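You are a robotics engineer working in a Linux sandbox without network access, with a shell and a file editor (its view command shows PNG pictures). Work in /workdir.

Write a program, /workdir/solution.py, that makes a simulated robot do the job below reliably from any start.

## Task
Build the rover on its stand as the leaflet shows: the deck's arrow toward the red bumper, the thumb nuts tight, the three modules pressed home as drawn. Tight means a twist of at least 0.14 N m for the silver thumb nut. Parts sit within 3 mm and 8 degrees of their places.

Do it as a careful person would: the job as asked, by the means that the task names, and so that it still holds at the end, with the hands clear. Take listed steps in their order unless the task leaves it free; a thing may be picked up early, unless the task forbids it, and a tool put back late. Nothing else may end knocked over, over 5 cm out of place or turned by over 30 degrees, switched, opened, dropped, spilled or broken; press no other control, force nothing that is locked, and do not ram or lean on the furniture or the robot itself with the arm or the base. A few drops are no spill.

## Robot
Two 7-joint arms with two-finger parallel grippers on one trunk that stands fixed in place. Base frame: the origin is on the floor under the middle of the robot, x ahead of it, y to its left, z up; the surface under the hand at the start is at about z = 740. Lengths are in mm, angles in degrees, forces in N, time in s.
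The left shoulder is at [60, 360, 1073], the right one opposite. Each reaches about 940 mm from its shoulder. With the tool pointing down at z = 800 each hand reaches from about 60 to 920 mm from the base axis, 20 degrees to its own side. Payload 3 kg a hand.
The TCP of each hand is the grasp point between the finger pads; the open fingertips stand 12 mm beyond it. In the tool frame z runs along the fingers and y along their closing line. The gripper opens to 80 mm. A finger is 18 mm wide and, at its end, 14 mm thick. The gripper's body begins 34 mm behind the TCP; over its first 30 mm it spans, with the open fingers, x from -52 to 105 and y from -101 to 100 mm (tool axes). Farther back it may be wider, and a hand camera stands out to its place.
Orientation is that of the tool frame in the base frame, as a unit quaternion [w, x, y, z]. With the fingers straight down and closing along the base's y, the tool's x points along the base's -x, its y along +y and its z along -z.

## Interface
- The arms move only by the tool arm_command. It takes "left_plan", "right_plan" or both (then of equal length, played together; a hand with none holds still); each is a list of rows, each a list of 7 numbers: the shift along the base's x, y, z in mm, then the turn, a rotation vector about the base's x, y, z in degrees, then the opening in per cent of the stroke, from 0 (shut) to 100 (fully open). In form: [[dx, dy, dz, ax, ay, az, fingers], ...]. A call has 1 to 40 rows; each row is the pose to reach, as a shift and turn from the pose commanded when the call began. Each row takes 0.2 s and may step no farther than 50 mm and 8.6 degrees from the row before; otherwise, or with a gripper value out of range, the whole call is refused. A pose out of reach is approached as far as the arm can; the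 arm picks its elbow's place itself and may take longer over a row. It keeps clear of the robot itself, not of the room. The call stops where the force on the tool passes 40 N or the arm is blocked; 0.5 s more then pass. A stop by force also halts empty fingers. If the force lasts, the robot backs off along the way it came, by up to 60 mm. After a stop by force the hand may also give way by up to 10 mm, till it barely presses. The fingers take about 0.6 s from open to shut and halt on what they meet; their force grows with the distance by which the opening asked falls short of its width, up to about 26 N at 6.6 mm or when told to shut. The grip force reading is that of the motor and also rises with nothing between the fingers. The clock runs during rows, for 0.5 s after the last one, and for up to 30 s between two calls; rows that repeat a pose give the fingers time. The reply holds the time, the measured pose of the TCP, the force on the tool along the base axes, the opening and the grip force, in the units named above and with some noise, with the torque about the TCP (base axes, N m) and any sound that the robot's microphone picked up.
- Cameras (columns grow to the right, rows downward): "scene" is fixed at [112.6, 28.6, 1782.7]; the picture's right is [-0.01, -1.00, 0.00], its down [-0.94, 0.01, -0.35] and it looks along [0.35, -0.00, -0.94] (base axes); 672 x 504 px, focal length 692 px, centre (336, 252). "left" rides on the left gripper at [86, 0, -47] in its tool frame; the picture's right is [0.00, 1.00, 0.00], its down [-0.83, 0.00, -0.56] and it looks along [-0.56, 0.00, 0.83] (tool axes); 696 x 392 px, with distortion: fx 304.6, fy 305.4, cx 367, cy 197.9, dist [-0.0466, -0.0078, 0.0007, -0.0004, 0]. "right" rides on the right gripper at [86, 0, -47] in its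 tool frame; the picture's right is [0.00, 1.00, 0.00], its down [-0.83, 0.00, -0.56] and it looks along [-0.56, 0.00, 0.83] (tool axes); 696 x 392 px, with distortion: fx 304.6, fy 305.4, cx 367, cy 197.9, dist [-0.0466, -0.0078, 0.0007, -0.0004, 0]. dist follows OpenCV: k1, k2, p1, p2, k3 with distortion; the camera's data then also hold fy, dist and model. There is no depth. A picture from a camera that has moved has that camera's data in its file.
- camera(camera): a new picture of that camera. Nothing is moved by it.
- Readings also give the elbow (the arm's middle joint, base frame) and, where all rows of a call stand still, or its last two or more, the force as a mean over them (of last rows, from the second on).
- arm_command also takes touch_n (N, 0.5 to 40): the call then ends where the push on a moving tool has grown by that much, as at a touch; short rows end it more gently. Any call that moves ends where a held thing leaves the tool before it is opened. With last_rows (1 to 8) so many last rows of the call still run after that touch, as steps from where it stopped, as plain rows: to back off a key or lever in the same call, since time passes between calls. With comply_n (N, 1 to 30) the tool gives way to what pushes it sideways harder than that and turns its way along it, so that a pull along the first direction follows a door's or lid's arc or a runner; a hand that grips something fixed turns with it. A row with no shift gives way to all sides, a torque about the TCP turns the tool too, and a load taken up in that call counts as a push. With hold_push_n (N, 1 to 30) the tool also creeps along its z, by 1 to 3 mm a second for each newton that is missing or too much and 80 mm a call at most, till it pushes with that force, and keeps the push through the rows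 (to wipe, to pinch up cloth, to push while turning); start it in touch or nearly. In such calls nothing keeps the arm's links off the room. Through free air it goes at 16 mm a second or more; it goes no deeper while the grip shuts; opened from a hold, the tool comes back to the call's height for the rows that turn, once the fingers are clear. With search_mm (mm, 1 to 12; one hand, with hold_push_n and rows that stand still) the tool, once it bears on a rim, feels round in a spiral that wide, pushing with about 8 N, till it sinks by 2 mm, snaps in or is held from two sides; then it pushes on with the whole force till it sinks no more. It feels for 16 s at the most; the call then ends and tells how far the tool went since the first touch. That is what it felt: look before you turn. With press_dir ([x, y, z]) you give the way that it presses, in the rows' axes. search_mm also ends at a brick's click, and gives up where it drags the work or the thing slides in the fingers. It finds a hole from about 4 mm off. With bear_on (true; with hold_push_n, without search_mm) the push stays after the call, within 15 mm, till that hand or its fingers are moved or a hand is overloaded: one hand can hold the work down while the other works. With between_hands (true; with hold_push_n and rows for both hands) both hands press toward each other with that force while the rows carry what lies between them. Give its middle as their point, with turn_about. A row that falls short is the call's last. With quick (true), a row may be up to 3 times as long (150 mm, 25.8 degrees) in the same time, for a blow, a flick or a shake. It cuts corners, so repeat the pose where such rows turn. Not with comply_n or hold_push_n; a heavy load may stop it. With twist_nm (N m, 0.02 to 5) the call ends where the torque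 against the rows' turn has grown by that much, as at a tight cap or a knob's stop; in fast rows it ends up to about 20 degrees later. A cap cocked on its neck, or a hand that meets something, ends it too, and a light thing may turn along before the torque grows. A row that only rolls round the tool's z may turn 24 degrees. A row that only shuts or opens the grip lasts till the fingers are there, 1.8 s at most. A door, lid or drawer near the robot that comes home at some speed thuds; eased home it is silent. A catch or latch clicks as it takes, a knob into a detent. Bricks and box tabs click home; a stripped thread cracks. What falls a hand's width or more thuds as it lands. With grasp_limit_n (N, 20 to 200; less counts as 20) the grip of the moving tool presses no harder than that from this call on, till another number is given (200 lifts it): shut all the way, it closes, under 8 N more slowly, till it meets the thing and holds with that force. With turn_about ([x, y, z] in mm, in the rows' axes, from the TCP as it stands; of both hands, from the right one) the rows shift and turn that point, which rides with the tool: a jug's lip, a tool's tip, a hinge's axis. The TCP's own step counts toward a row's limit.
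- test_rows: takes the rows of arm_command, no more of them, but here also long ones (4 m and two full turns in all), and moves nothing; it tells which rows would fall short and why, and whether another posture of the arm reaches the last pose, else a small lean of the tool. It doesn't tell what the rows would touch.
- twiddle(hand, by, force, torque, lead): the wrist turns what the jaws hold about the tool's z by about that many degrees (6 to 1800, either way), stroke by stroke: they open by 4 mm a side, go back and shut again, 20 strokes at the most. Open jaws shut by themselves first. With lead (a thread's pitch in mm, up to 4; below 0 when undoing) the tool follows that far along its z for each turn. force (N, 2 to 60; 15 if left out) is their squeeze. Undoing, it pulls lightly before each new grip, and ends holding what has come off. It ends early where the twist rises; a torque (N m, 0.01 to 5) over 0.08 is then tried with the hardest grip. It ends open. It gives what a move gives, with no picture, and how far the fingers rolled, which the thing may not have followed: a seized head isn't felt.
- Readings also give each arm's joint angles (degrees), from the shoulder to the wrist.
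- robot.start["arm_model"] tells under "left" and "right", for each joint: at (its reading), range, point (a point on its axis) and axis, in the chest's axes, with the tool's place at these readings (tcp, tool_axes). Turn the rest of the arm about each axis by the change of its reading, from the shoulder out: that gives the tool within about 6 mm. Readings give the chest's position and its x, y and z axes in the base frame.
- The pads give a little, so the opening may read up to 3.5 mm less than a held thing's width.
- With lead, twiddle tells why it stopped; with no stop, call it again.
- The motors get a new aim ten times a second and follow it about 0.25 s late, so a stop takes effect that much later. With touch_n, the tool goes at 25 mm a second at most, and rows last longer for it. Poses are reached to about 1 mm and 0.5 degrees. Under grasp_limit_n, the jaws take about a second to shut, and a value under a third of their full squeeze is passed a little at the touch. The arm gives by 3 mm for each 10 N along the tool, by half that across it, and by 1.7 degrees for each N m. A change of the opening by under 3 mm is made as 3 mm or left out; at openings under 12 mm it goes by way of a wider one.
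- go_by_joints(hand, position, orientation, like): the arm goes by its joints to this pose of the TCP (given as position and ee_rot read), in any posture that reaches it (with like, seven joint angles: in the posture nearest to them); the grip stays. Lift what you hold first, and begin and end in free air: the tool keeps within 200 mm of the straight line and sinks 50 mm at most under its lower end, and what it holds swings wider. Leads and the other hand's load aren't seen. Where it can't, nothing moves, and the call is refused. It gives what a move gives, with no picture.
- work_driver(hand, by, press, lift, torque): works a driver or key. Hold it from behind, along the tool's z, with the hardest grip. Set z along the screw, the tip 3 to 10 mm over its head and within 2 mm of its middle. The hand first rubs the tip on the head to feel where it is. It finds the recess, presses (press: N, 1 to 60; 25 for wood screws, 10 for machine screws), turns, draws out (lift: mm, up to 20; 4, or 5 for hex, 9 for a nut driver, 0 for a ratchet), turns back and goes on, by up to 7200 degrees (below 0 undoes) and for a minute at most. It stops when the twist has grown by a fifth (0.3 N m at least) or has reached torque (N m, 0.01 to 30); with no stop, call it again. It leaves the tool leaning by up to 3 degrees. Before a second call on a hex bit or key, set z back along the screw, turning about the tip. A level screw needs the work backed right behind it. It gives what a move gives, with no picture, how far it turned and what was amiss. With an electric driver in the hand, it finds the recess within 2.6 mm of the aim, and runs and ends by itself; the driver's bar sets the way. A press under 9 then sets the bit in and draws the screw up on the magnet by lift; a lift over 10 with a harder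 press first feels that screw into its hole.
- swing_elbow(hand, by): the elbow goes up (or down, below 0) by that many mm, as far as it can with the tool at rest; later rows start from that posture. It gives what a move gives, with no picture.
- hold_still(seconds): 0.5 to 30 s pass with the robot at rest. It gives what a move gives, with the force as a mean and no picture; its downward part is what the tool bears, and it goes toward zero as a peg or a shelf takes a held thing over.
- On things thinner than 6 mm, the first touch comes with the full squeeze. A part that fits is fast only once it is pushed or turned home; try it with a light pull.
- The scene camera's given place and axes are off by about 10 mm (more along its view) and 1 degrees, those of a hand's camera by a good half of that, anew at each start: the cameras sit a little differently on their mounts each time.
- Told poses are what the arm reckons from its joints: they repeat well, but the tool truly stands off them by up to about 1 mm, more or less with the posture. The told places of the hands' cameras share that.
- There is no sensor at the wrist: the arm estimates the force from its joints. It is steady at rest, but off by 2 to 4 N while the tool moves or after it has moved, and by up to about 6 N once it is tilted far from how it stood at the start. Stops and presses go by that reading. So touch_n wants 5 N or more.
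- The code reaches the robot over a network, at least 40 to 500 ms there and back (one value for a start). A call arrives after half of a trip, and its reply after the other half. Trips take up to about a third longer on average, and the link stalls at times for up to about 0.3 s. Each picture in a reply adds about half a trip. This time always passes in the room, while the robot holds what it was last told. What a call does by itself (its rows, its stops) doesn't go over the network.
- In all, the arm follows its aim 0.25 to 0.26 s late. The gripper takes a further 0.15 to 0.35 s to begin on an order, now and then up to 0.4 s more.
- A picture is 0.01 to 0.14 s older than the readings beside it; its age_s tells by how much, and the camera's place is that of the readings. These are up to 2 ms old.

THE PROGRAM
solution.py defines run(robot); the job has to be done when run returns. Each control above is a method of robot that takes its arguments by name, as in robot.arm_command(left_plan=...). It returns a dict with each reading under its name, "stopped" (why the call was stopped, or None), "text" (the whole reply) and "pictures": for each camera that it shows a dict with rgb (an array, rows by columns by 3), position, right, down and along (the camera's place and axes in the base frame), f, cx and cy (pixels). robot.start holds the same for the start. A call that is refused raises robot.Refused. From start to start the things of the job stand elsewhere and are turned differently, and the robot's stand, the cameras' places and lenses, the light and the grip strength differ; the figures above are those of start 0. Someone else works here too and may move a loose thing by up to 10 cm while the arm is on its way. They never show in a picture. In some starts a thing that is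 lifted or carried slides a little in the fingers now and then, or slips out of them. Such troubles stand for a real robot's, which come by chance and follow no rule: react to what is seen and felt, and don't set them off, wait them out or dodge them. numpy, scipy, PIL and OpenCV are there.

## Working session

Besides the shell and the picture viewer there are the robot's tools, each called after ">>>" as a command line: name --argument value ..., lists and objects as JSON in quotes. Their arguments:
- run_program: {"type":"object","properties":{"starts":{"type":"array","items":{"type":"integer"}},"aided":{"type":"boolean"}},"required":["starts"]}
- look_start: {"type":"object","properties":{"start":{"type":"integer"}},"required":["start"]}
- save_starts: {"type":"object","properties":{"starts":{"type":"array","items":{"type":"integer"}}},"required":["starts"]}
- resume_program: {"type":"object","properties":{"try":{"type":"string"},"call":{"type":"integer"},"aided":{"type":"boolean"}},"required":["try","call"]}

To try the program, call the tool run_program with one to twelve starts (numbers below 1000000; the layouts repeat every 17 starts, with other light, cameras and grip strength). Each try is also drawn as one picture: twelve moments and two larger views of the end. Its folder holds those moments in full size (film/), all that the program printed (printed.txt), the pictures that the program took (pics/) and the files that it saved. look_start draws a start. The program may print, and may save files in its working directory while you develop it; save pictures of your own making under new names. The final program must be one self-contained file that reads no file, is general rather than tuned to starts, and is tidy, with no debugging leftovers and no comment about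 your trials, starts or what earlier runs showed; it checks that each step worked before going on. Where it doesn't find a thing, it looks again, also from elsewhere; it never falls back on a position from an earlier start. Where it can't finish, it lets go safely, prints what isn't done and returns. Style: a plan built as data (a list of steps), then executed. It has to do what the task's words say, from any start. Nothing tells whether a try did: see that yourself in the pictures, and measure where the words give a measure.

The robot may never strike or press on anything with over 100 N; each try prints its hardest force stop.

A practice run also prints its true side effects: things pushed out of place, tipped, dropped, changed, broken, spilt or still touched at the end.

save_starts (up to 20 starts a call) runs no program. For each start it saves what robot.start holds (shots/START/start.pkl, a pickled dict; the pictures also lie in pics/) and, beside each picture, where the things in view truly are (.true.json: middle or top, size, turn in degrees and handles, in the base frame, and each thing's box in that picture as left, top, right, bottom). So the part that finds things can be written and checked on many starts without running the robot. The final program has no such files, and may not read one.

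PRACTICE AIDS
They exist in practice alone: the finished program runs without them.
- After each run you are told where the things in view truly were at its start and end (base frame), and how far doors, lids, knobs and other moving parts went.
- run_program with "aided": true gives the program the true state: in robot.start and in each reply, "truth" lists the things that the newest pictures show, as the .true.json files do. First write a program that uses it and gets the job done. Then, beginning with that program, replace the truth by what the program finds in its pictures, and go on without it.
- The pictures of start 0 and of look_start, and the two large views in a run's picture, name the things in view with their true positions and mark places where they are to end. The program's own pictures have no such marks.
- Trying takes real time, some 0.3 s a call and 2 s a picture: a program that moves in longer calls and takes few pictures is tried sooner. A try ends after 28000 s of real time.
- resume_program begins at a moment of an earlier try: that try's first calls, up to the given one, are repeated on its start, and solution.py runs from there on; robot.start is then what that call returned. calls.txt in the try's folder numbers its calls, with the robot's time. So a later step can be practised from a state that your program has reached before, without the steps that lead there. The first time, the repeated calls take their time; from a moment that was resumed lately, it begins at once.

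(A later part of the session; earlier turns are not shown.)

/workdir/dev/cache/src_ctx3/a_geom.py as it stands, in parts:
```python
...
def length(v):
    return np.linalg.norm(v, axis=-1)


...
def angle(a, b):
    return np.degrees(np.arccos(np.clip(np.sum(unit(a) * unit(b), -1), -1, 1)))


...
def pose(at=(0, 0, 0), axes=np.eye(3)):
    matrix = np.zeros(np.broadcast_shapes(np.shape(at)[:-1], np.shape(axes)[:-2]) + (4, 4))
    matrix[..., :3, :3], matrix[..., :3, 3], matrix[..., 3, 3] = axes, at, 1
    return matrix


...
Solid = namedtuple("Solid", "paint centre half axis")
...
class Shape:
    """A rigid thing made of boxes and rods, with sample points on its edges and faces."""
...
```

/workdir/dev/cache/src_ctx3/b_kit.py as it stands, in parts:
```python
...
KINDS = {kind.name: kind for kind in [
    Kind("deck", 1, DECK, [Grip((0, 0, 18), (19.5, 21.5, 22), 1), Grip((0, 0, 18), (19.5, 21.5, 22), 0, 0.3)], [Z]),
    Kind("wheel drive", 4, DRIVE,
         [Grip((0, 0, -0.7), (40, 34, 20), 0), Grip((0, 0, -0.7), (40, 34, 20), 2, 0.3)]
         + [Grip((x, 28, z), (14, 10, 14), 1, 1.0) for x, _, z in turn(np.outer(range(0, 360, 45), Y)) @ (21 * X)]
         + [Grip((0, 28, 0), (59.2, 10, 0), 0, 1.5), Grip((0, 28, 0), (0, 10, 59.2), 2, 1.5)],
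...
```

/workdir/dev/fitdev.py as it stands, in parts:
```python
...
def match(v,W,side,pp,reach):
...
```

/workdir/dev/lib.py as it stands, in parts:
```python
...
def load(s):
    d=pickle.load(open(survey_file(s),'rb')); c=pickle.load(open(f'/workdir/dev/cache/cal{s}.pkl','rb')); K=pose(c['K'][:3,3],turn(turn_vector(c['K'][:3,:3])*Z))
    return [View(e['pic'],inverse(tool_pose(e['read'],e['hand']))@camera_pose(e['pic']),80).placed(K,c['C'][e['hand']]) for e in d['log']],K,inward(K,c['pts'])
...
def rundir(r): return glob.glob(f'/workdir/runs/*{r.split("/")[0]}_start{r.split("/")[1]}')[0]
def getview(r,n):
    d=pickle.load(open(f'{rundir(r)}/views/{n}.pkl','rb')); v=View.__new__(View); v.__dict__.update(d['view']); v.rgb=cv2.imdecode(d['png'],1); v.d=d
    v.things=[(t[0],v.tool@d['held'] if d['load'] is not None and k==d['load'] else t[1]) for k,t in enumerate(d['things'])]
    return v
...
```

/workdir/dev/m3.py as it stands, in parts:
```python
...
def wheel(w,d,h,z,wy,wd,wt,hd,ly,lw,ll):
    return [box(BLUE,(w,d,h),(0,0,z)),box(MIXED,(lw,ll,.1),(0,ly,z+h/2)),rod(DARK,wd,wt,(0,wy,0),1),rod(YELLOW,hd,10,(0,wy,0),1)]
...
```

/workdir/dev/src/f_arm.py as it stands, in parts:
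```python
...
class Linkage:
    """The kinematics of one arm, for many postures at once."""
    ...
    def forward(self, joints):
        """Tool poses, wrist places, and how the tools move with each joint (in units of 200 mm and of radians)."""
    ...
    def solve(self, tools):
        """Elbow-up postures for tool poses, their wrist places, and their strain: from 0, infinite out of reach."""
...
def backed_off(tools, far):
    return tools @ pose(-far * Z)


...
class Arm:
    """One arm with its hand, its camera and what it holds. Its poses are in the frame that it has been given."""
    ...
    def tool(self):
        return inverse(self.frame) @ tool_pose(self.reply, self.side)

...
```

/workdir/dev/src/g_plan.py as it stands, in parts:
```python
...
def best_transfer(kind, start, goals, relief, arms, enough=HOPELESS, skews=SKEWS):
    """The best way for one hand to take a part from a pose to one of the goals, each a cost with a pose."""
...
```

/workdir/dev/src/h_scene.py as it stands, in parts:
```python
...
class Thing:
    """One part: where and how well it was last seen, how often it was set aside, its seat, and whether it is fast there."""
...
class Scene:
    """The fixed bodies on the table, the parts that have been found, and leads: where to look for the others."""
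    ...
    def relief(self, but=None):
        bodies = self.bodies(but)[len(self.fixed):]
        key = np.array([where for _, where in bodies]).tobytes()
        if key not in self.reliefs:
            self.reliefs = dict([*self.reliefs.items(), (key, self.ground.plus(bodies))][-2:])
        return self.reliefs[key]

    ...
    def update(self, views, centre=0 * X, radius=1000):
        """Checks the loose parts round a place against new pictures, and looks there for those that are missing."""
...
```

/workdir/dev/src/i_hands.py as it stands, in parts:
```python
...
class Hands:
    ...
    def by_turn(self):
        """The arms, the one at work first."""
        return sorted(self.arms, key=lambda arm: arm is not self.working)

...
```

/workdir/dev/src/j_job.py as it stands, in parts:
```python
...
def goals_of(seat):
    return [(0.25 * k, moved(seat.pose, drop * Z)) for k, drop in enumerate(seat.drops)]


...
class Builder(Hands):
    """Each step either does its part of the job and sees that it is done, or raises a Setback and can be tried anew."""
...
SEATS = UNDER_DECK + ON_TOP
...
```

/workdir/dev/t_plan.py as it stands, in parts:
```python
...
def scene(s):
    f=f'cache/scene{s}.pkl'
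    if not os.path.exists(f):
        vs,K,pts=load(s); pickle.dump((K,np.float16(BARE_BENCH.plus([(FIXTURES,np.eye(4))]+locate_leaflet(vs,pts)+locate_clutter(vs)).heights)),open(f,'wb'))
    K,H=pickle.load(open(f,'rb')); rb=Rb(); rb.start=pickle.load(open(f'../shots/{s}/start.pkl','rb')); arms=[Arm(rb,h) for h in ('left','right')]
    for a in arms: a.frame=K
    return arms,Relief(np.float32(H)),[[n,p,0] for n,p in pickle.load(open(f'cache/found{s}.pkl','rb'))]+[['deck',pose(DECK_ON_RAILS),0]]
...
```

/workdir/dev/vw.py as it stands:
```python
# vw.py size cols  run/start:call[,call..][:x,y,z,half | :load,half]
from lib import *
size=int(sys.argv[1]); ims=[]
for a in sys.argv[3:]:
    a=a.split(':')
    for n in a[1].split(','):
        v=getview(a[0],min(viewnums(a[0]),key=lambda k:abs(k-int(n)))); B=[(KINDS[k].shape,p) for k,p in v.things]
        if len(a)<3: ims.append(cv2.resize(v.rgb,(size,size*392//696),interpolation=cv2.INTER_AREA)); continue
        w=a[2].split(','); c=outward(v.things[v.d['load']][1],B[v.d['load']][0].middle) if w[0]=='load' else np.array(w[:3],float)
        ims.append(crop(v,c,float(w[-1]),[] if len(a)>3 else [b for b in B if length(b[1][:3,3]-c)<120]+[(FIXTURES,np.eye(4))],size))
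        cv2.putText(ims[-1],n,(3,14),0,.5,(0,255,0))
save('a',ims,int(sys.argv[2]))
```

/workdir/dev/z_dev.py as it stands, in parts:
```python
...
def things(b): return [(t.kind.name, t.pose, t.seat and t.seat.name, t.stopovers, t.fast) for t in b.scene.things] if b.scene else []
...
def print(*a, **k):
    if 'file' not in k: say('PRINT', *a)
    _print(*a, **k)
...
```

View /workdir/v/a.jpg

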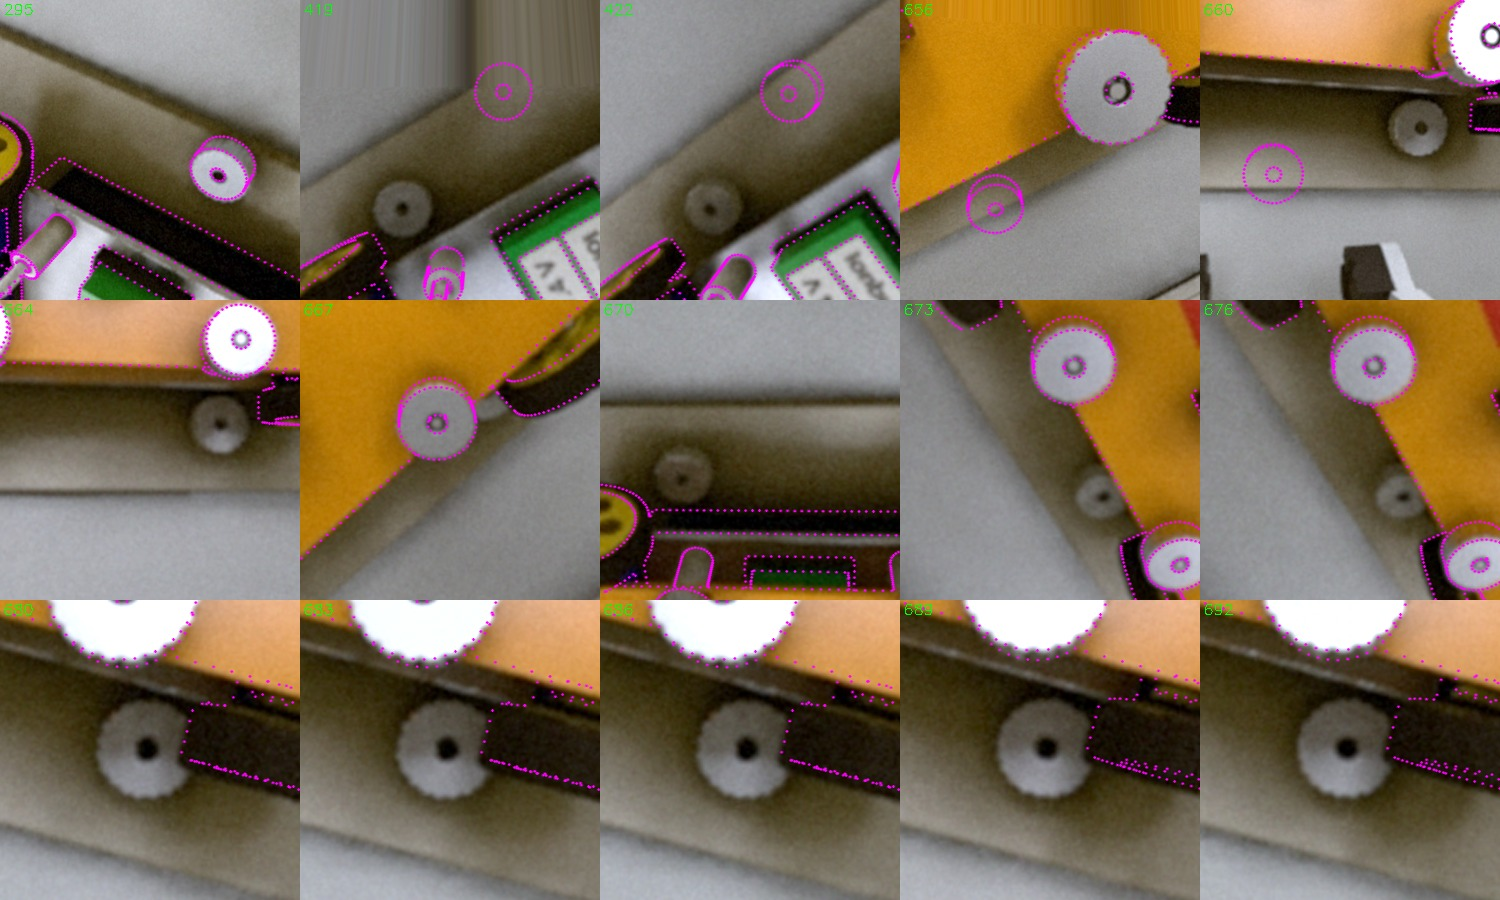

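```bash
cd /workdir/dev; python vw.py 220 7 14/2:295,300,309,330,347,387,411:-20,68,13,60; ./L 14/2 292 306 | grep '  \. ' | cut -c1-90; sed -n '/^def paints/,/^def locate_kit/p' src/c_view.py; cat src/d_fit.py
```

```text
#293   . go_ l 0 [569.9,-41.7,824.4] F [-1.0,1.2,0.9] op 25.7 0.0 q[35,36,2,104,-2,39,-109
#296   . arm l 3 [570.1,-41.8,874.6] F [-0.6,0.2,-0.6] op 25.7 0.0 q[35,31,3,104,-2,44,-10
#297   . go_ l 0 [590.7,-29.3,874.4] F [-1.3,-0.4,0.6] op 25.7 0.0 q[33,37,0,92,9,60,31]
#298   . arm l 6 [590.3,-29.7,814.4] F [-0.7,0.5,1.8] op 25.7 0.0 q[33,43,0,91,9,55,30]
#301   . arm l 7 [584.0,-31.9,784.2] F [0.2,0.5,0.6] op 25.7 0.0 q[33,47,1,89,9,55,30]
#302   . arm l 5 [578.8,-32.0,765.1] F [0.5,0.6,1.5] op 25.7 0.0 q[33,48,1,90,10,53,30]
#303   . arm l 2 [578.8,-31.9,765.1] F [0.6,0.5,1.4] op 11.3 38.8 q[33,48,1,90,10,53,30]
#304   . arm l 6 [578.4,-32.0,788.7] F [0.6,0.8,-0.7] op 11.3 39.5 q[33,46,1,91,9,55,30]
#305   . arm l 5 [578.3,-31.9,872.7] F [-0.2,-0.2,-0.6] op 11.3 39.1 q[33,37,1,92,9,62,31]
#306   . go_ l 0 [493.4,-5.9,872.7] F [-0.3,-0.5,1.1] op 11.3 39.1 q[40,26,1,111,-5,57,-14
def paints(image):
    """For each paint, how well each pixel of a balanced picture agrees with it, from 0 to 1."""
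    hue, colour, bright = cv2.split(cv2.cvtColor(np.asarray(image, np.float32), cv2.COLOR_RGB2HSV))

    def tint(middle, wide, least):
        near = ramp(abs((hue - middle + 180) % 360 - 180), wide + 4, wide - 4)
        return near * ramp(colour, least, least + 0.15) * ramp(colour * bright, 80 * least, 140 * least)

    maps = {BLUE: tint(238, 28, 0.2), YELLOW: tint(56, 13, 0.5), GREEN: tint(135, 35, 0.25),
            RED: tint(358, 20, 0.3), ORANGE: tint(31, 12, 0.4)}
    plain = 1 - np.max(list(maps.values()), axis=0)
    maps[DARK] = ramp(bright, 105, 60) * plain
    maps[PALE] = maps[WHITE] = maps[METAL] = ramp(bright, 50, 95) * plain
    maps[MIXED] = 1 - np.maximum(maps[BLUE], 0.7 * maps[PALE])
    return np.array([maps[k] for k in sorted(maps)], np.float32)


def slopes(image):
    """The structure tensor of a colour picture: its trace, and its direction as a complex number."""
    across, down = (cv2.Sobel(image, cv2.CV_32F, a, 1 - a, scale=1 / 8) for a in (1, 0))
    return np.mean(across ** 2 + down ** 2, 2), np.mean((across + 1j * down) ** 2, 2)


def camera_pose(picture):
    axes = Rotation.from_matrix(np.c_[picture["right"], picture["down"], picture["along"]])
    return pose(picture["position"], axes.as_matrix())


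class View:
    """A picture of a hand camera, with the poses of the camera and of the tool."""

    def __init__(self, picture, mount, opening):
        self.rgb, self.opening = picture["rgb"], opening
        self.size = np.array(self.rgb.shape[1::-1])
        self.focal = np.array([picture["f"], picture.get("fy", picture["f"])])
        self.principal = np.array([picture["cx"], picture["cy"]])
        self.dist = np.array(picture.get("dist", np.zeros(5)), float)
        self.pose = self.told = camera_pose(picture)
        self.tool = self.told_tool = self.told @ inverse(mount)
        pixels = self.rgb[::4, ::4].reshape(-1, 3) + 1.0
        pale = (pixels.min(1) > 0.55 * pixels.max(1)) & (pixels.max(1) > 0.5 * np.percentile(pixels.max(1), 80))
        self.gain = np.float32(COLOURS[PALE, 0] / np.median(pixels[pale] if pale.any() else pixels, axis=0))

    def placed(self, frame, correction):
        """Gives the poses in another frame, the camera's with its calibration."""
        self.pose, self.tool = inverse(frame) @ self.told @ correction, inverse(frame) @ self.told_tool
        self.__dict__.pop("fingers", None)
        return self

    @property
    def eye(self):
        return self.pose[:3, 3]

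    @property
    def balanced(self):
        """The picture scaled so that its pale parts are a middling grey."""
        return self.rgb * self.gain

    def project(self, points):
        c = inward(self.pose, points)
        depth = np.maximum(c[..., 2], 1)
        x, y = c[..., 0] / depth, c[..., 1] / depth
        k1, k2, p1, p2, k3 = self.dist
        r2 = np.minimum(x * x + y * y, 3.2)
        gain = 1 + r2 * (k1 + r2 * (k2 + r2 * k3)) + np.clip(2 * p1 * y + 2 * p2 * x, -0.1, 0.1)
        return np.stack([x * gain + p2 * r2, y * gain + p1 * r2], -1) * self.focal + self.principal

    def rays(self, uv):
        """Unit rays of pixels, in the camera's axes."""
        matrix = np.r_[np.c_[np.diag(self.focal), self.principal], [Z]]
        flat = cv2.undistortPointsIter(np.array(uv, float).reshape(-1, 1, 2), matrix, self.dist, None, None,
                                       (cv2.TERM_CRITERIA_COUNT, 20, 0)).reshape(-1, 2)
        return unit(np.c_[flat, np.ones(len(flat))])

    def cover(self, bodies, margin):
        """A mask of the pixels that show these bodies, each a shape with its pose."""
        mask = np.zeros(self.rgb.shape[:2], np.uint8)
        for shape, where in bodies:
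            for rim in shape.rims:
                points = outward(where, rim)
                points = points[inward(self.pose, points)[:, 2] > 15]
                if len(points):
                    cv2.fillConvexPoly(mask, cv2.convexHull(np.rint(self.project(points)).astype(np.int32)), 1)
        return grow(mask, margin)

    @cached_property
    def fingers(self):
        return self.cover([(FINGER, self.tool @ finger) for finger in finger_poses(self.opening)], 4)

    @cached_property
    def busy(self):
        """At half size: how much each pixel is coloured, or amid corners and curves."""
        image = blur(self.balanced, 0.7)
        power, direction = slopes(image)
        corners = blur(power, 3) - np.hypot(blur(direction.real, 3), blur(direction.imag, 3))
        coloured = paints(image[::2, ::2])[[BLUE, YELLOW, GREEN, RED]].max(0)
        return np.float16(np.maximum(ramp(np.sqrt(abs(corners[::2, ::2])), 1.5, 6), coloured))

    def shows(self, uv):
        return ((uv > 5) & (uv < self.size - 6)).all(-1) & (nearest(self.fingers, uv) == 0)


def locate_kit(views):


# ---------------------------------------------------------------- fitting shapes to pictures

Match = namedtuple("Match", "view points pixels normals weights")


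def match_edges(shape, where, view, others, reach):
    """Pairs a shape's edges with the picture's, up to reach pixels to either side."""
    shown = view.shows(view.project(outward(where, shape.edges[0])))
    index, across, sides = outline(shape, where, view.eye, others, shown)
    if len(index) < 6:
        return None
    points = outward(where, shape.edges[0][index])
    uv = view.project(points)
    along = unit(view.project(points + 0.1 * np.cross(unit(points - view.eye), across)) - uv)
    normals = along[:, ::-1] * (-1, 1)
    normals *= np.sign(np.sum(normals * (view.project(points + 0.1 * across) - uv), 1))[:, None]
    offsets, image = np.arange(-reach - 1.5, reach + 1.6, 0.5), view.balanced
    profile = sum(sample(image, (uv + shift * along)[:, None] + offsets[:, None] * normals[:, None], cv2.INTER_CUBIC)
                  for shift in (-1, 0, 1)) / 3
    rise = (profile[:, 3:] + profile[:, 2:-1] - profile[:, 1:-2] - profile[:, :-3]) / 2
    offsets = (offsets[3:] + offsets[:-3]) / 2
    expected = unit(COLOURS[sides[:, 1]] - COLOURS[sides[:, 0]])
    rise = np.where(sides.max(1, keepdims=True) > METAL, np.einsum("ndc,nc->nd", rise, expected), length(rise))
    inner = rise[:, 1:-1]
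    peaks = inner * (inner >= rise[:, 2:]) * (inner > rise[:, :-2]) * np.exp(-0.85 * (offsets[1:-1] / reach) ** 2)
    rows, best = np.arange(len(uv)), peaks.argmax(1) + 1
    before, top, after = (rise[rows, best + k] for k in (-1, 0, 1))
    shifts = offsets[best] + np.clip(0.25 * (before - after) / np.minimum(before - 2 * top + after, -1e-6), -0.5, 0.5)
    return Match(view, shape.edges[0][index], uv + shifts[:, None] * normals, normals, ramp(top, 4, 24) * (peaks.max(1) > 0))


def edge_misses(matches, where):
    return np.concatenate([np.sum((m.view.project(outward(where, m.points)) - m.pixels) * m.normals, 1) for m in matches])


def fit(shape, start, views, others=(), doubt=(20, 30), reaches=(4, 2.5, 1.5)):
    """Moves a shape till its edges lie on the pictures', trusting start within doubt (mm, degrees).

    Gives the pose and the share of the edges that were found.
    """
    six, share = np.zeros(6), 0.0
    trust = np.diag(2 / np.repeat(doubt, 6 // len(doubt)) ** 2)
    for reach in reaches:
        matches = [m for view in views if (m := match_edges(shape, stepped(start, six), view, others, reach))]
        if not matches:
            return start, 0.0
        strengths = np.concatenate([m.weights for m in matches])
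        misses = edge_misses(matches, stepped(start, six))
        rates = np.array([edge_misses(matches, stepped(start, six + 0.01 * e)) - misses for e in np.eye(6)]) / 0.01
        for scale in np.array([1, 0.6, 0.4, 0.3, 0.3]) * reach:
            weighted = rates * strengths / (1 + (misses / scale) ** 2) ** 2
            change = -np.linalg.solve(weighted @ rates.T + trust, weighted @ misses + trust @ six)
            six, misses = six + change, misses + change @ rates
        share = np.mean(np.sqrt(strengths) * (abs(misses) < 1))
    return stepped(start, six), share
```

View /workdir/v/a.jpg

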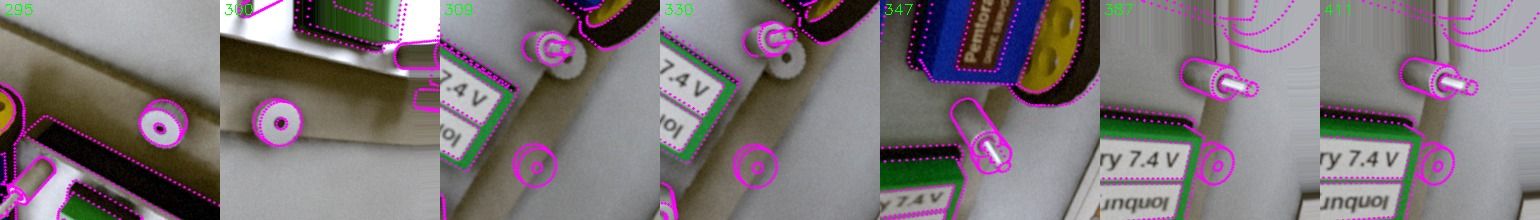

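```bash
cd /workdir
cd dev; cp -r src src_014; cat > t_acc.py <<'E'
from lib import *
import re
rows=[]
for d in sorted(glob.glob('/workdir/runs/01[34]_start*')):
    ck=pickle.load(open(sorted(glob.glob(d+'/ck*.pkl'))[0],'rb'))
    L={}
    for a in ck['arms']:
        l=Linkage.__new__(Linkage); l.__dict__.update(a['link']); L[a['side'][0]]=l
    for line in open(d+'/log.txt'):
        m=re.match(r'#(\d+)   \. go_ (\w) .* q(\[.*\])',line)
        if m:
            q=np.array([eval(m[3])],float); t,w,_=L[m[2]].forward(q); s=1 if m[2]=='l' else -1
            o=L['r' if s>0 else 'l'].points[0]
            rows.append((length(w[0,:2]),length(w[0,:2]-o[:2]),length(w[0]-(60,360*s,1073)),length(t[0,:2,3]-o[:2]),w[0,0],s*w[0,1],w[0,2],angle(t[0,:3,2],-Z),*q[0]))
    print(d[-10:],ck['arms'][0]['frame'][:3,3])
r=np.array(rows); np.set_printoptions(precision=0)
for k in range(4): print(k); print(r[np.argsort(r[:,k])[[0,1,4,12,20]]])
print(L['l'].low,L['l'].high,L['r'].low,L['r'].high)
E
python t_acc.py 2>&1 | tail -42
```

```text
Traceback (most recent call last):
  File "/workdir/dev/t_acc.py", line 5, in <module>
    ck=pickle.load(open(sorted(glob.glob(d+'/ck*.pkl'))[0],'rb'))
AttributeError: Can't get attribute 'Refused' on <module '__main__' from '/workdir/dev/t_acc.py'>
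```

```bash
cd /workdir/dev; cat >> lib.py <<'E'
class Refused(Exception): pass
class FakeRobot:
    start={}; Refused=Refused
def restore(r,n):
    d=pickle.load(open(f'{rundir(r)}/ck{n}.pkl','rb')); b=Builder.__new__(Builder); b.arms=[]
    for x in d['arms']:
        a=Arm.__new__(Arm); a.linkage=Linkage.__new__(Linkage); a.linkage.__dict__.update(x.pop('link')); a.barred=[]; a.__dict__.update(x,load=None); b.arms.append(a)
    b.working=next((a for a in b.arms if a.side==d['working']),None)
    b.scene=Scene([(Shape([Solid(*x) for x in s],st),p) for s,st,p in d['fixed']])
    for n,p,seat,so,*fast in d['things']:
        t=Thing(KINDS[n],p); t.fast=any(fast); t.stopovers=so; t.seat=next((s for s in SEATS if s.name==seat),None); b.scene.things.append(t)
    return b
def fmt(p): return f"({p[0,3]:.1f},{p[1,3]:.1f},{p[2,3]:.1f} t{angle(p[:3,2],Z):.0f})"
def ftr(tr): return tr and f"{tr.arm.side} c{tr.cost:.1f} w{tr.width:.0f} op{tr.pick.opening:.0f}/{tr.put.opening:.0f} {angle(tr.pick.tool[:3,2],-Z):.0f}/{angle(tr.put.tool[:3,2],-Z):.0f} -> {fmt(tr.put.tool@tr.held)}"
E
python t_acc.py 2>&1 | tail -42; python - <<'E'
from lib import *
b=restore('14/2',82); 
for a in b.arms: a.barred=[]
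t=[t for t in b.scene.things if abs(t.pose[0,3]+194)<1][0]
tr=best_transfer(t.kind,t.pose,goals_of(SEATS[0]),b.scene.relief(t),b.by_turn()); print(ftr(tr))
r=tr.arm.frame@backed_off(tr.pick.tool,50); print(r, tr.arm.linkage.solve(r[None]))
E
```

```text
013_start1 [457.77  81.75 741.11]
13_start11 [508.07  31.12 740.15]
013_start3 [659.28  33.01 740.39]
013_start8 [507.65 -17.37 739.83]
14_start10 [557.93 -17.56 740.37]
14_start12 [557.91 -68.1  740.64]
14_start18 [457.66  81.74 740.47]
014_start2 [457.88  32.72 740.71]
014_start4 [508.26  81.69 740.67]
014_start5 [608.09 -67.89 740.86]
014_start6 [557.58 -17.61 740.53]
0
[[  92.  411.  325.  567.   77.   51.  974.   75.   -6.  -85.  108.  154. -157.  -28.   88.]
 [  92.  411.  325.  567.   77.   51.  974.   76.   -6.  -85.  108.  154. -158.  -28.   89.]
 [ 168.  454.  314.  527.  144.   86.  944.   67.   73.   24.    0.  156.  -98.   67. -183.]
 [ 189.  354.  415.  423.  187.  -29. 1006.   52.   73.   22.   -1.  137.  -68.   57.  -23.]
 [ 210.  414.  374.  444.  208.   27.  992.   46.   66.   20.    0.  145.  -89.   44. -183.]]
1
[[ 286.  222.  575.  253.  209. -195. 1066.   25.   75.   35.    0.  101.  -30.   55.   37.]
 [ 157.  261.  478.  331.  117. -106.  980.   67.   84.   32.   -1.  124.  -76.   70.  -23.]
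 [ 285.  270.  548.  238.  238. -157. 1047.    1.   71.   33.    0.  108.    0.   38.   56.]
 [ 234.  274.  505.  218.  199. -123. 1024.   15.   74.   30.    0.  118.  -28.   26.  -95.]
 [ 269.  318.  506.  380.  248. -104. 1147.   37.   67.   16.    1.  118.  -43.   61.  -50.]]
2
[[ 196.  512.  224.  565.  130.  147. 1074.   63.   70.  -14.    2.  172.  -79.   65.  -23.]
 [ 224.  528.  224.  570.  158.  159. 1082.   56.   63.  -16.    1.  172.  -80.   56.  -29.]
 [ 344.  619.  241.  680.  260.  226. 1074.   47.   32.  -11.    2.  169.  -89.   43.  -30.]
 [ 375.  652.  241.  631.  276.  255. 1099.   21.   26.  -17.    0.  169.  -48.   17.  -95.]
 [ 392.  668.  247.  656.  285.  269. 1120.   11.   21.  -21.    1.  168.   11.   42.   29.]]
3
[[ 235.  274.  505.  217.  199. -124. 1032.   15.   74.   29.    0.  118.  -28.   26.  -95.]
 [ 235.  274.  505.  217.  199. -124. 1032.   15.   74.   29.    0.  118.  -28.   26.  -95.]
 [ 234.  274.  505.  218.  199. -123. 1024.   15.   74.   30.    0.  118.  -28.   26.  -95.]
 [ 285.  270.  548.  238.  238. -157. 1047.    1.   71.   33.    0.  108.    0.   38.   56.]
 [ 313.  306.  552.  281.  277. -145. 1023.    2.   65.   36.    2.  107.    0.   36.  -76.]]
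[-164.  -99. -164.   27. -164.  -26. -209.] [164.  99. 164. 176. 164. 179. 119.] [-164.  -99. -164.   27. -164.  -26. -209.] [164.  99. 164. 176. 164. 179. 119.]
right c2.1 w40 op54/49 26/0 -> (-84.0,26.0,52.7 t0)
[[  0.76  -0.52   0.38 254.28]
 [ -0.47  -0.85  -0.23 243.31]
 [  0.44  -0.    -0.9  814.22]
 [  0.     0.     0.     1.  ]] (array([[ 78.49,  40.19,  -1.05,  98.96, -30.09,  53.99, -50.03]]), array([[ 184.38,  207.07, 1024.7 ]]), array([0.]))
```

View /workdir/runs/014_start12/film.png

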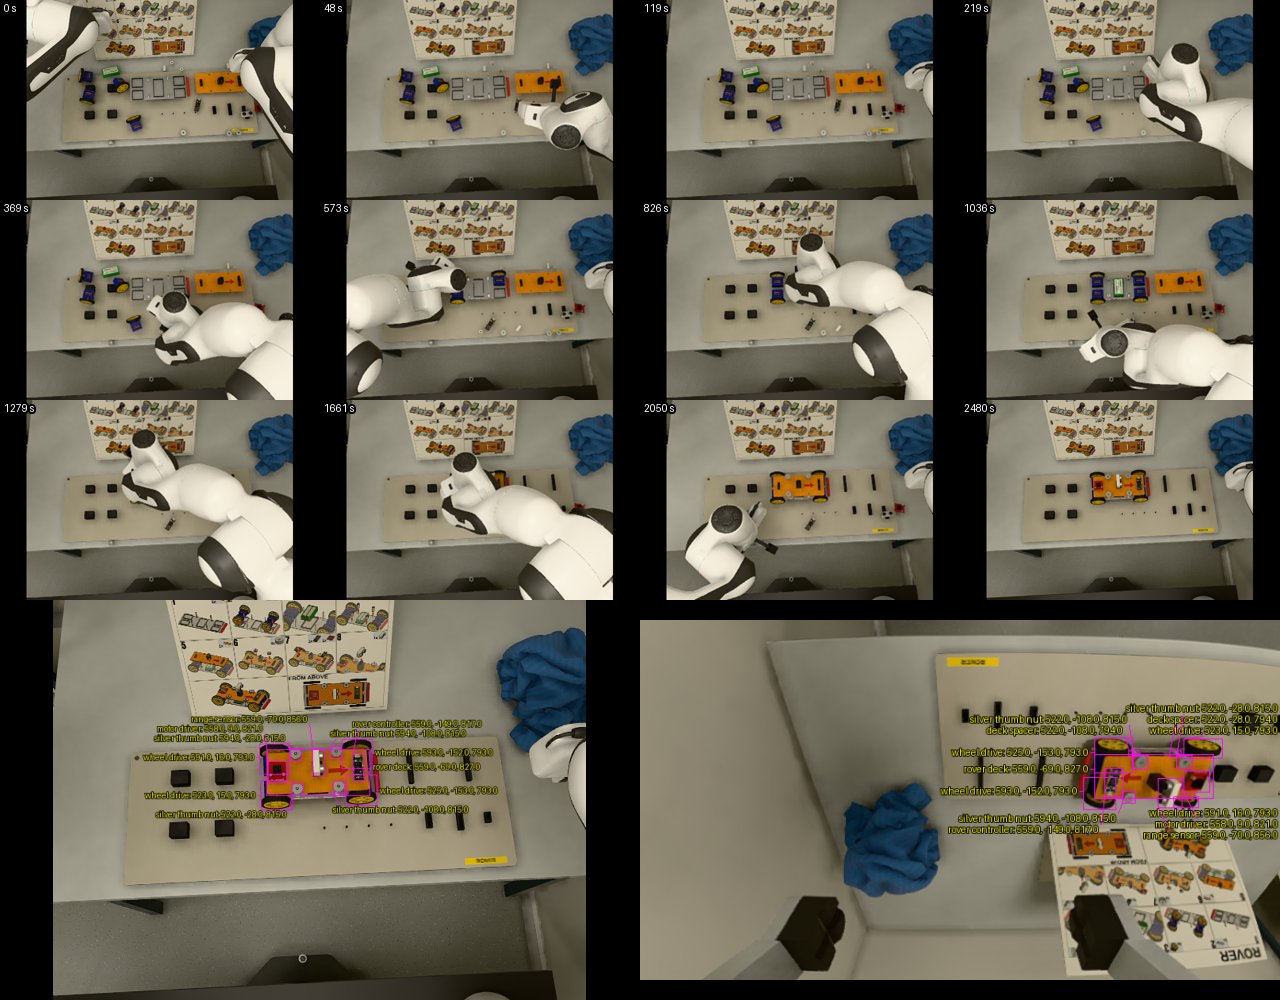

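```bash
cd /workdir/dev; sed -n 1,75p src/a_geom.py; python - <<'E'
from lib import *
for r,ns,spot in (('14/12',(1161,1164,1167,1170,1173),(-195,-206,10)),('14/2',(664,667,670,673,676,680,683,686,689,692),(-48,58,13))):
    for n in ns: v=getview(r,n); print(n,v.eye-spot, angle(v.tool[:3,2],-Z))
E
```

```text
"""Builds the rover kit on its stand with two arms and their hand cameras.

Lengths are in mm and angles in degrees; a pose is a 4 x 4 matrix.
"""
import itertools
from collections import namedtuple
from functools import cached_property

import cv2
import numpy as np
from scipy import ndimage
from scipy.optimize import least_squares
from scipy.spatial.transform import Rotation

# ---------------------------------------------------------------- geometry

X, Y, Z = np.eye(3)


def unit(v):
    v = np.asarray(v, float)
    return v / np.maximum(np.linalg.norm(v, axis=-1, keepdims=True), 1e-9)


def length(v):
    return np.linalg.norm(v, axis=-1)


def ramp(value, zero, one):
    return np.clip((value - zero) / (one - zero), 0, 1)


def angle(a, b):
    return np.degrees(np.arccos(np.clip(np.sum(unit(a) * unit(b), -1), -1, 1)))


def turn(vector):
    return Rotation.from_rotvec(vector, degrees=True).as_matrix()


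def turn_vector(matrix):
    return Rotation.from_matrix(matrix).as_rotvec(degrees=True)


def turn_onto(a, b):
    """The shortest turn that takes direction a to direction b."""
    axis = np.cross(a, b)
    if length(axis) < 1e-6:
        axis = np.cross(a, X if abs(a[0]) < 0.9 else Y)
    return turn(unit(axis) * angle(a, b))


def pose(at=(0, 0, 0), axes=np.eye(3)):
    matrix = np.zeros(np.broadcast_shapes(np.shape(at)[:-1], np.shape(axes)[:-2]) + (4, 4))
    matrix[..., :3, :3], matrix[..., :3, 3], matrix[..., 3, 3] = axes, at, 1
    return matrix


def nudge(six):
    return pose(six[:3], turn(six[3:]))


def inverse(p):
    return pose(-p[:3, 3] @ p[:3, :3], p[:3, :3].T)


def moved(p, shift):
    return pose(p[..., :3, 3] + shift, p[..., :3, :3])


def outward(p, points):
    return np.asarray(points, float) @ p[:3, :3].T + p[:3, 3]


def carried(poses, points):
1161 [ 84.75  86.37 232.1 ] 0.13935414983237354
1164 [-120.79   -2.76  231.46] 0.2061627163247274
1167 [  33.6  -116.96  231.39] 0.2962905743574913
1170 [106.64 -59.37 232.01] 0.2441915924121252
1173 [-62.01 104.03 231.34] 0.1461806598185846
664 [ 59.64  18.06 261.63] 27.745473133568673
667 [-28.05 -69.53 231.31] 0.1501456587353499
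670 [ 56.41 142.34 230.62] 0.294112435695707
673 [165.71 -41.64 230.41] 0.34754834678054025
676 [165.71 -41.64 230.41] 0.34600800906714296
680 [ -2.81   0.34 170.81] 27.844761770371864
683 [ -2.81   0.34 170.81] 27.844761770371864
686 [ -2.81   0.34 170.81] 27.844761770371864
689 [  0.89   4.64 170.81] 27.868342137511434
692 [  0.89   4.64 170.81] 27.86763013905894
```

```bash
cd /workdir/dev; cat ed.py; sed -n '/^class Shape/,$p' src/a_geom.py; sed -n '/^def sample/,/^def paints/p' src/c_view.py; grep -n "COLOURS =" -A3 src/*.py; grep -n "wider\[22\]\|\.heights" src/*.py
```

```text
def sub(p,a,b):
    p='/workdir/dev/'+(p if '.' in p else [f'src/{f}' for f in __import__('os').listdir('/workdir/dev/src') if f[0]==p and f.endswith('.py')][0])
    s=open(p).read(); assert s.count(a)==1,(p,a[:60],s.count(a)); open(p,'w').write(s.replace(a,b))
def redef(p,name,new):
    "replace a whole def (method or function)"
    import re
    p='/workdir/dev/'+[f'src/{f}' for f in __import__('os').listdir('/workdir/dev/src') if f[0]==p and f.endswith('.py')][0]
    s=open(p).read(); m=list(re.finditer(r'^( *)def '+name+r'\(.*\n(?:\n*\1 +.*\n)*',s,re.M)); assert len(m)==1,(name,len(m))
    open(p,'w').write(s[:m[0].start()]+new.lstrip('\n')+s[m[0].end():])
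class Shape:
    """A rigid thing made of boxes and rods, with sample points on its edges and faces."""

    def __init__(self, solids, step=2.0):
        self.solids, self.step = solids, step
        self.paint, self.centre, self.half, self.axis = map(np.array, zip(*solids))
        self.low, self.high = (self.centre - self.half).min(0), (self.centre + self.half).max(0)
        self.middle, self.radius = (self.low + self.high) / 2, length(self.high - self.low) / 2

    def cast(self, origin, rays):
        """How far each unit ray goes till it meets the shape, and the paint there."""
        depth, paint = np.full(len(rays), np.inf), np.full(len(rays), PALE)
        offsets = origin - self.centre
        grazing = (offsets @ rays.T) ** 2 > np.sum(offsets ** 2 - self.half ** 2, 1)[:, None]
        for index in np.flatnonzero(grazing.any(1)):
            solid, o, near = self.solids[index], offsets[index, :, None], np.flatnonzero(grazing[index])
            d = rays[near].T.copy()
            d[abs(d) < 1e-9] = 1e-9
            enter, leave = -o / d - solid.half[:, None] / abs(d), -o / d + solid.half[:, None] / abs(d)
            if solid.axis >= 0:
                flat = np.arange(3) != solid.axis
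                a, b = np.sum(d[flat] ** 2, 0), np.sum(o[flat] * d[flat], 0)
                square = b * b - a * (np.sum(o[flat] ** 2) - solid.half[solid.axis - 1] ** 2)
                root = np.sign(square) * np.sqrt(abs(square))
                enter[flat], leave[flat] = (-b - root) / a, (-b + root) / a
            enter, leave = enter.max(0), leave.min(0)
            hit = (enter < leave) & (leave > 0) & (enter < depth[near])
            depth[near[hit]], paint[near[hit]] = enter[hit], solid.paint
        return depth, paint

    def distance(self, points):
        """Signed distance of points from the surface."""
        best = np.full(len(points), np.inf)
        for solid in self.solids:
            p = points - solid.centre
            if solid.axis < 0:
                q = abs(p) - solid.half
            else:
                k = solid.axis
                q = np.c_[np.hypot(p[:, k - 1], p[:, k - 2]) - solid.half[k - 1], abs(p[:, k]) - solid.half[k]]
            best = np.minimum(best, length(np.maximum(q, 0)) + np.minimum(q.max(1), 0))
        return best

    @cached_property
    def wires(self):
        """Points, tangents, normals (only on a rod's flank, which is an edge where seen grazing), solids."""
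        rows = []
        for i, solid in enumerate(self.solids):
            found = []
            if solid.axis < 0:
                for k, s, t in itertools.product(range(3), (-1, 1), (-1, 1)):
                    along, u, v = np.eye(3)[k], np.eye(3)[k - 1], np.eye(3)[k - 2]
                    if solid.half[k] > 0.9:
                        found += [(a * along + s * u + t * v, along, 0 * X) for a in spaced(solid.half[k], self.step)]
            else:
                along = np.eye(3)[solid.axis]
                for s in (-1, 1):
                    found += [(r + s * along, t, 0 * X) for r, t in zip(*ring(solid, self.step))]
                if solid.half[solid.axis] > 0.9:
                    flank = ring(solid, solid.half[solid.axis - 1] * 0.17)[0]
                    found += [(r + a * along, along, r) for r in flank for a in spaced(solid.half[solid.axis], self.step)]
            rows += [(solid.centre + u * solid.half, t, n, i) for u, t, n in found]
        return [np.array(column) for column in zip(*rows)]

    @cached_property
    def edges(self):
        bare = self.distance(self.wires[0]) > -0.01
        return [column[bare] for column in self.wires]

    @cached_property
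    def rims(self):
        """For each solid, points whose hull it is."""
        points, _, normals, index = self.wires
        return [points[(index == i) & ~normals.any(1)] for i in range(len(self.solids))]

    def faces(self, step):
        """Points, normals, areas and paints on the bare surface."""
        rows = []
        for solid in self.solids:
            for k, s in itertools.product(range(3) if solid.axis < 0 else [solid.axis], (-1, 1)):
                normal, u, v = s * np.eye(3)[k], np.eye(3)[k - 1], np.eye(3)[k - 2]
                us, vs = spaced(solid.half[k - 1], step), spaced(solid.half[k - 2], step)
                area = 4 * solid.half[k - 1] * solid.half[k - 2] / len(us) / len(vs)
                rows += [(solid.centre + (normal + a * u + b * v) * solid.half, normal, area, solid.paint)
                         for a in us for b in vs if solid.axis < 0 or a * a + b * b < 1]
            if solid.axis >= 0:
                k = solid.axis
                around, along = ring(solid, step)[0], spaced(solid.half[k], step)
                area = 4 * np.pi * solid.half[k - 1] * solid.half[k] / len(around) / len(along)
                rows += [(solid.centre + (r + a * np.eye(3)[k]) * solid.half, r, area, solid.paint)
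                         for r in around for a in along]
        points, normals, areas, paints = map(np.array, zip(*rows))
        bare = self.distance(points + 0.02 * normals) > 0
        return points[bare], normals[bare], areas[bare], paints[bare]


def cast(bodies, eye, rays):
    """The nearest hits of rays on several bodies, each a shape with its pose."""
    depth, paint = np.full(len(rays), np.inf), np.full(len(rays), PALE)
    for shape, where in bodies:
        far, colour = shape.cast(inward(where, eye), rays @ where[:3, :3])
        depth, paint = np.minimum(far, depth), np.where(far < depth, colour, paint)
    return depth, paint


def outline(shape, where, eye, others=(), wanted=True):
    """The edge points that show from an eye: their numbers, the ways across them, and the paints on both sides."""
    points, tangents, normals, _ = shape.edges
    rays = unit(points - inward(where, eye))
    index = np.flatnonzero(wanted & (abs(np.sum(rays * normals, 1)) < 0.088) & (abs(np.sum(rays * tangents, 1)) < 0.95))
    across = unit(np.cross(rays[index], tangents[index])) @ where[:3, :3].T
    sights = outward(where, points[index]) - eye
    beside = unit(np.concatenate([sights + shift * across for shift in (0, -0.35, 0.35)]))
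    depth, paint = (column.reshape(3, -1) for column in cast([(shape, where), *others], eye, beside))
    shown = depth[0] > length(sights) - 0.8 - 4 * length(normals[index])
    shown &= (paint[1] != paint[2]) | (paint[1] == WHITE) | (paint[1] == METAL)
    return index[shown], across[shown], paint[1:].T[shown]
def sample(image, uv, smooth=cv2.INTER_LINEAR):
    """Values of an image at a table of pixel places."""
    return cv2.remap(image, uv.astype(np.float32), None, smooth, borderMode=cv2.BORDER_REPLICATE)


def nearest(maps, uv, layers=0):
    """Values of a map, or of a stack of maps, at the nearest pixels."""
    high, wide = maps.shape[-2:]
    cols, rows = np.clip(uv[..., 0] + 0.5, 0, wide - 1).astype(int), np.clip(uv[..., 1] + 0.5, 0, high - 1).astype(int)
    return maps.ravel()[(layers * high + rows) * wide + cols]


def blur(image, sigma):
    return cv2.GaussianBlur(np.asarray(image, np.float32), (0, 0), sigma)


def grow(image, radius):
    return cv2.dilate(image, cv2.getStructuringElement(cv2.MORPH_ELLIPSE, (2 * radius + 1,) * 2))


def paints(image):
src/a_geom.py:109:COLOURS = np.array([(150, 150, 145), (190, 190, 190), (160, 160, 160), (30, 30, 30), (25, 40, 150),
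src/a_geom.py-110-                    (190, 165, 15), (25, 130, 45), (170, 30, 20), (215, 130, 15), (80, 50, 50)], float)
src/a_geom.py-111-Solid = namedtuple("Solid", "paint centre half axis")
src/a_geom.py-112-
src/e_find.py:189:        self.heights = np.full(self.SIZE[::-1], -200, np.float32) if heights is None else heights
src/e_find.py:193:        return nearest(self.heights, points[..., :2] - self.ORIGIN)
src/e_find.py:198:        reliefs, heights, reached = {}, self.heights, 0
src/e_find.py:205:        heights = self.heights.copy()
src/h_scene.py:27:        self.ground = Relief(BARE_BENCH.heights, self.shunned).plus(self.fixed)
```

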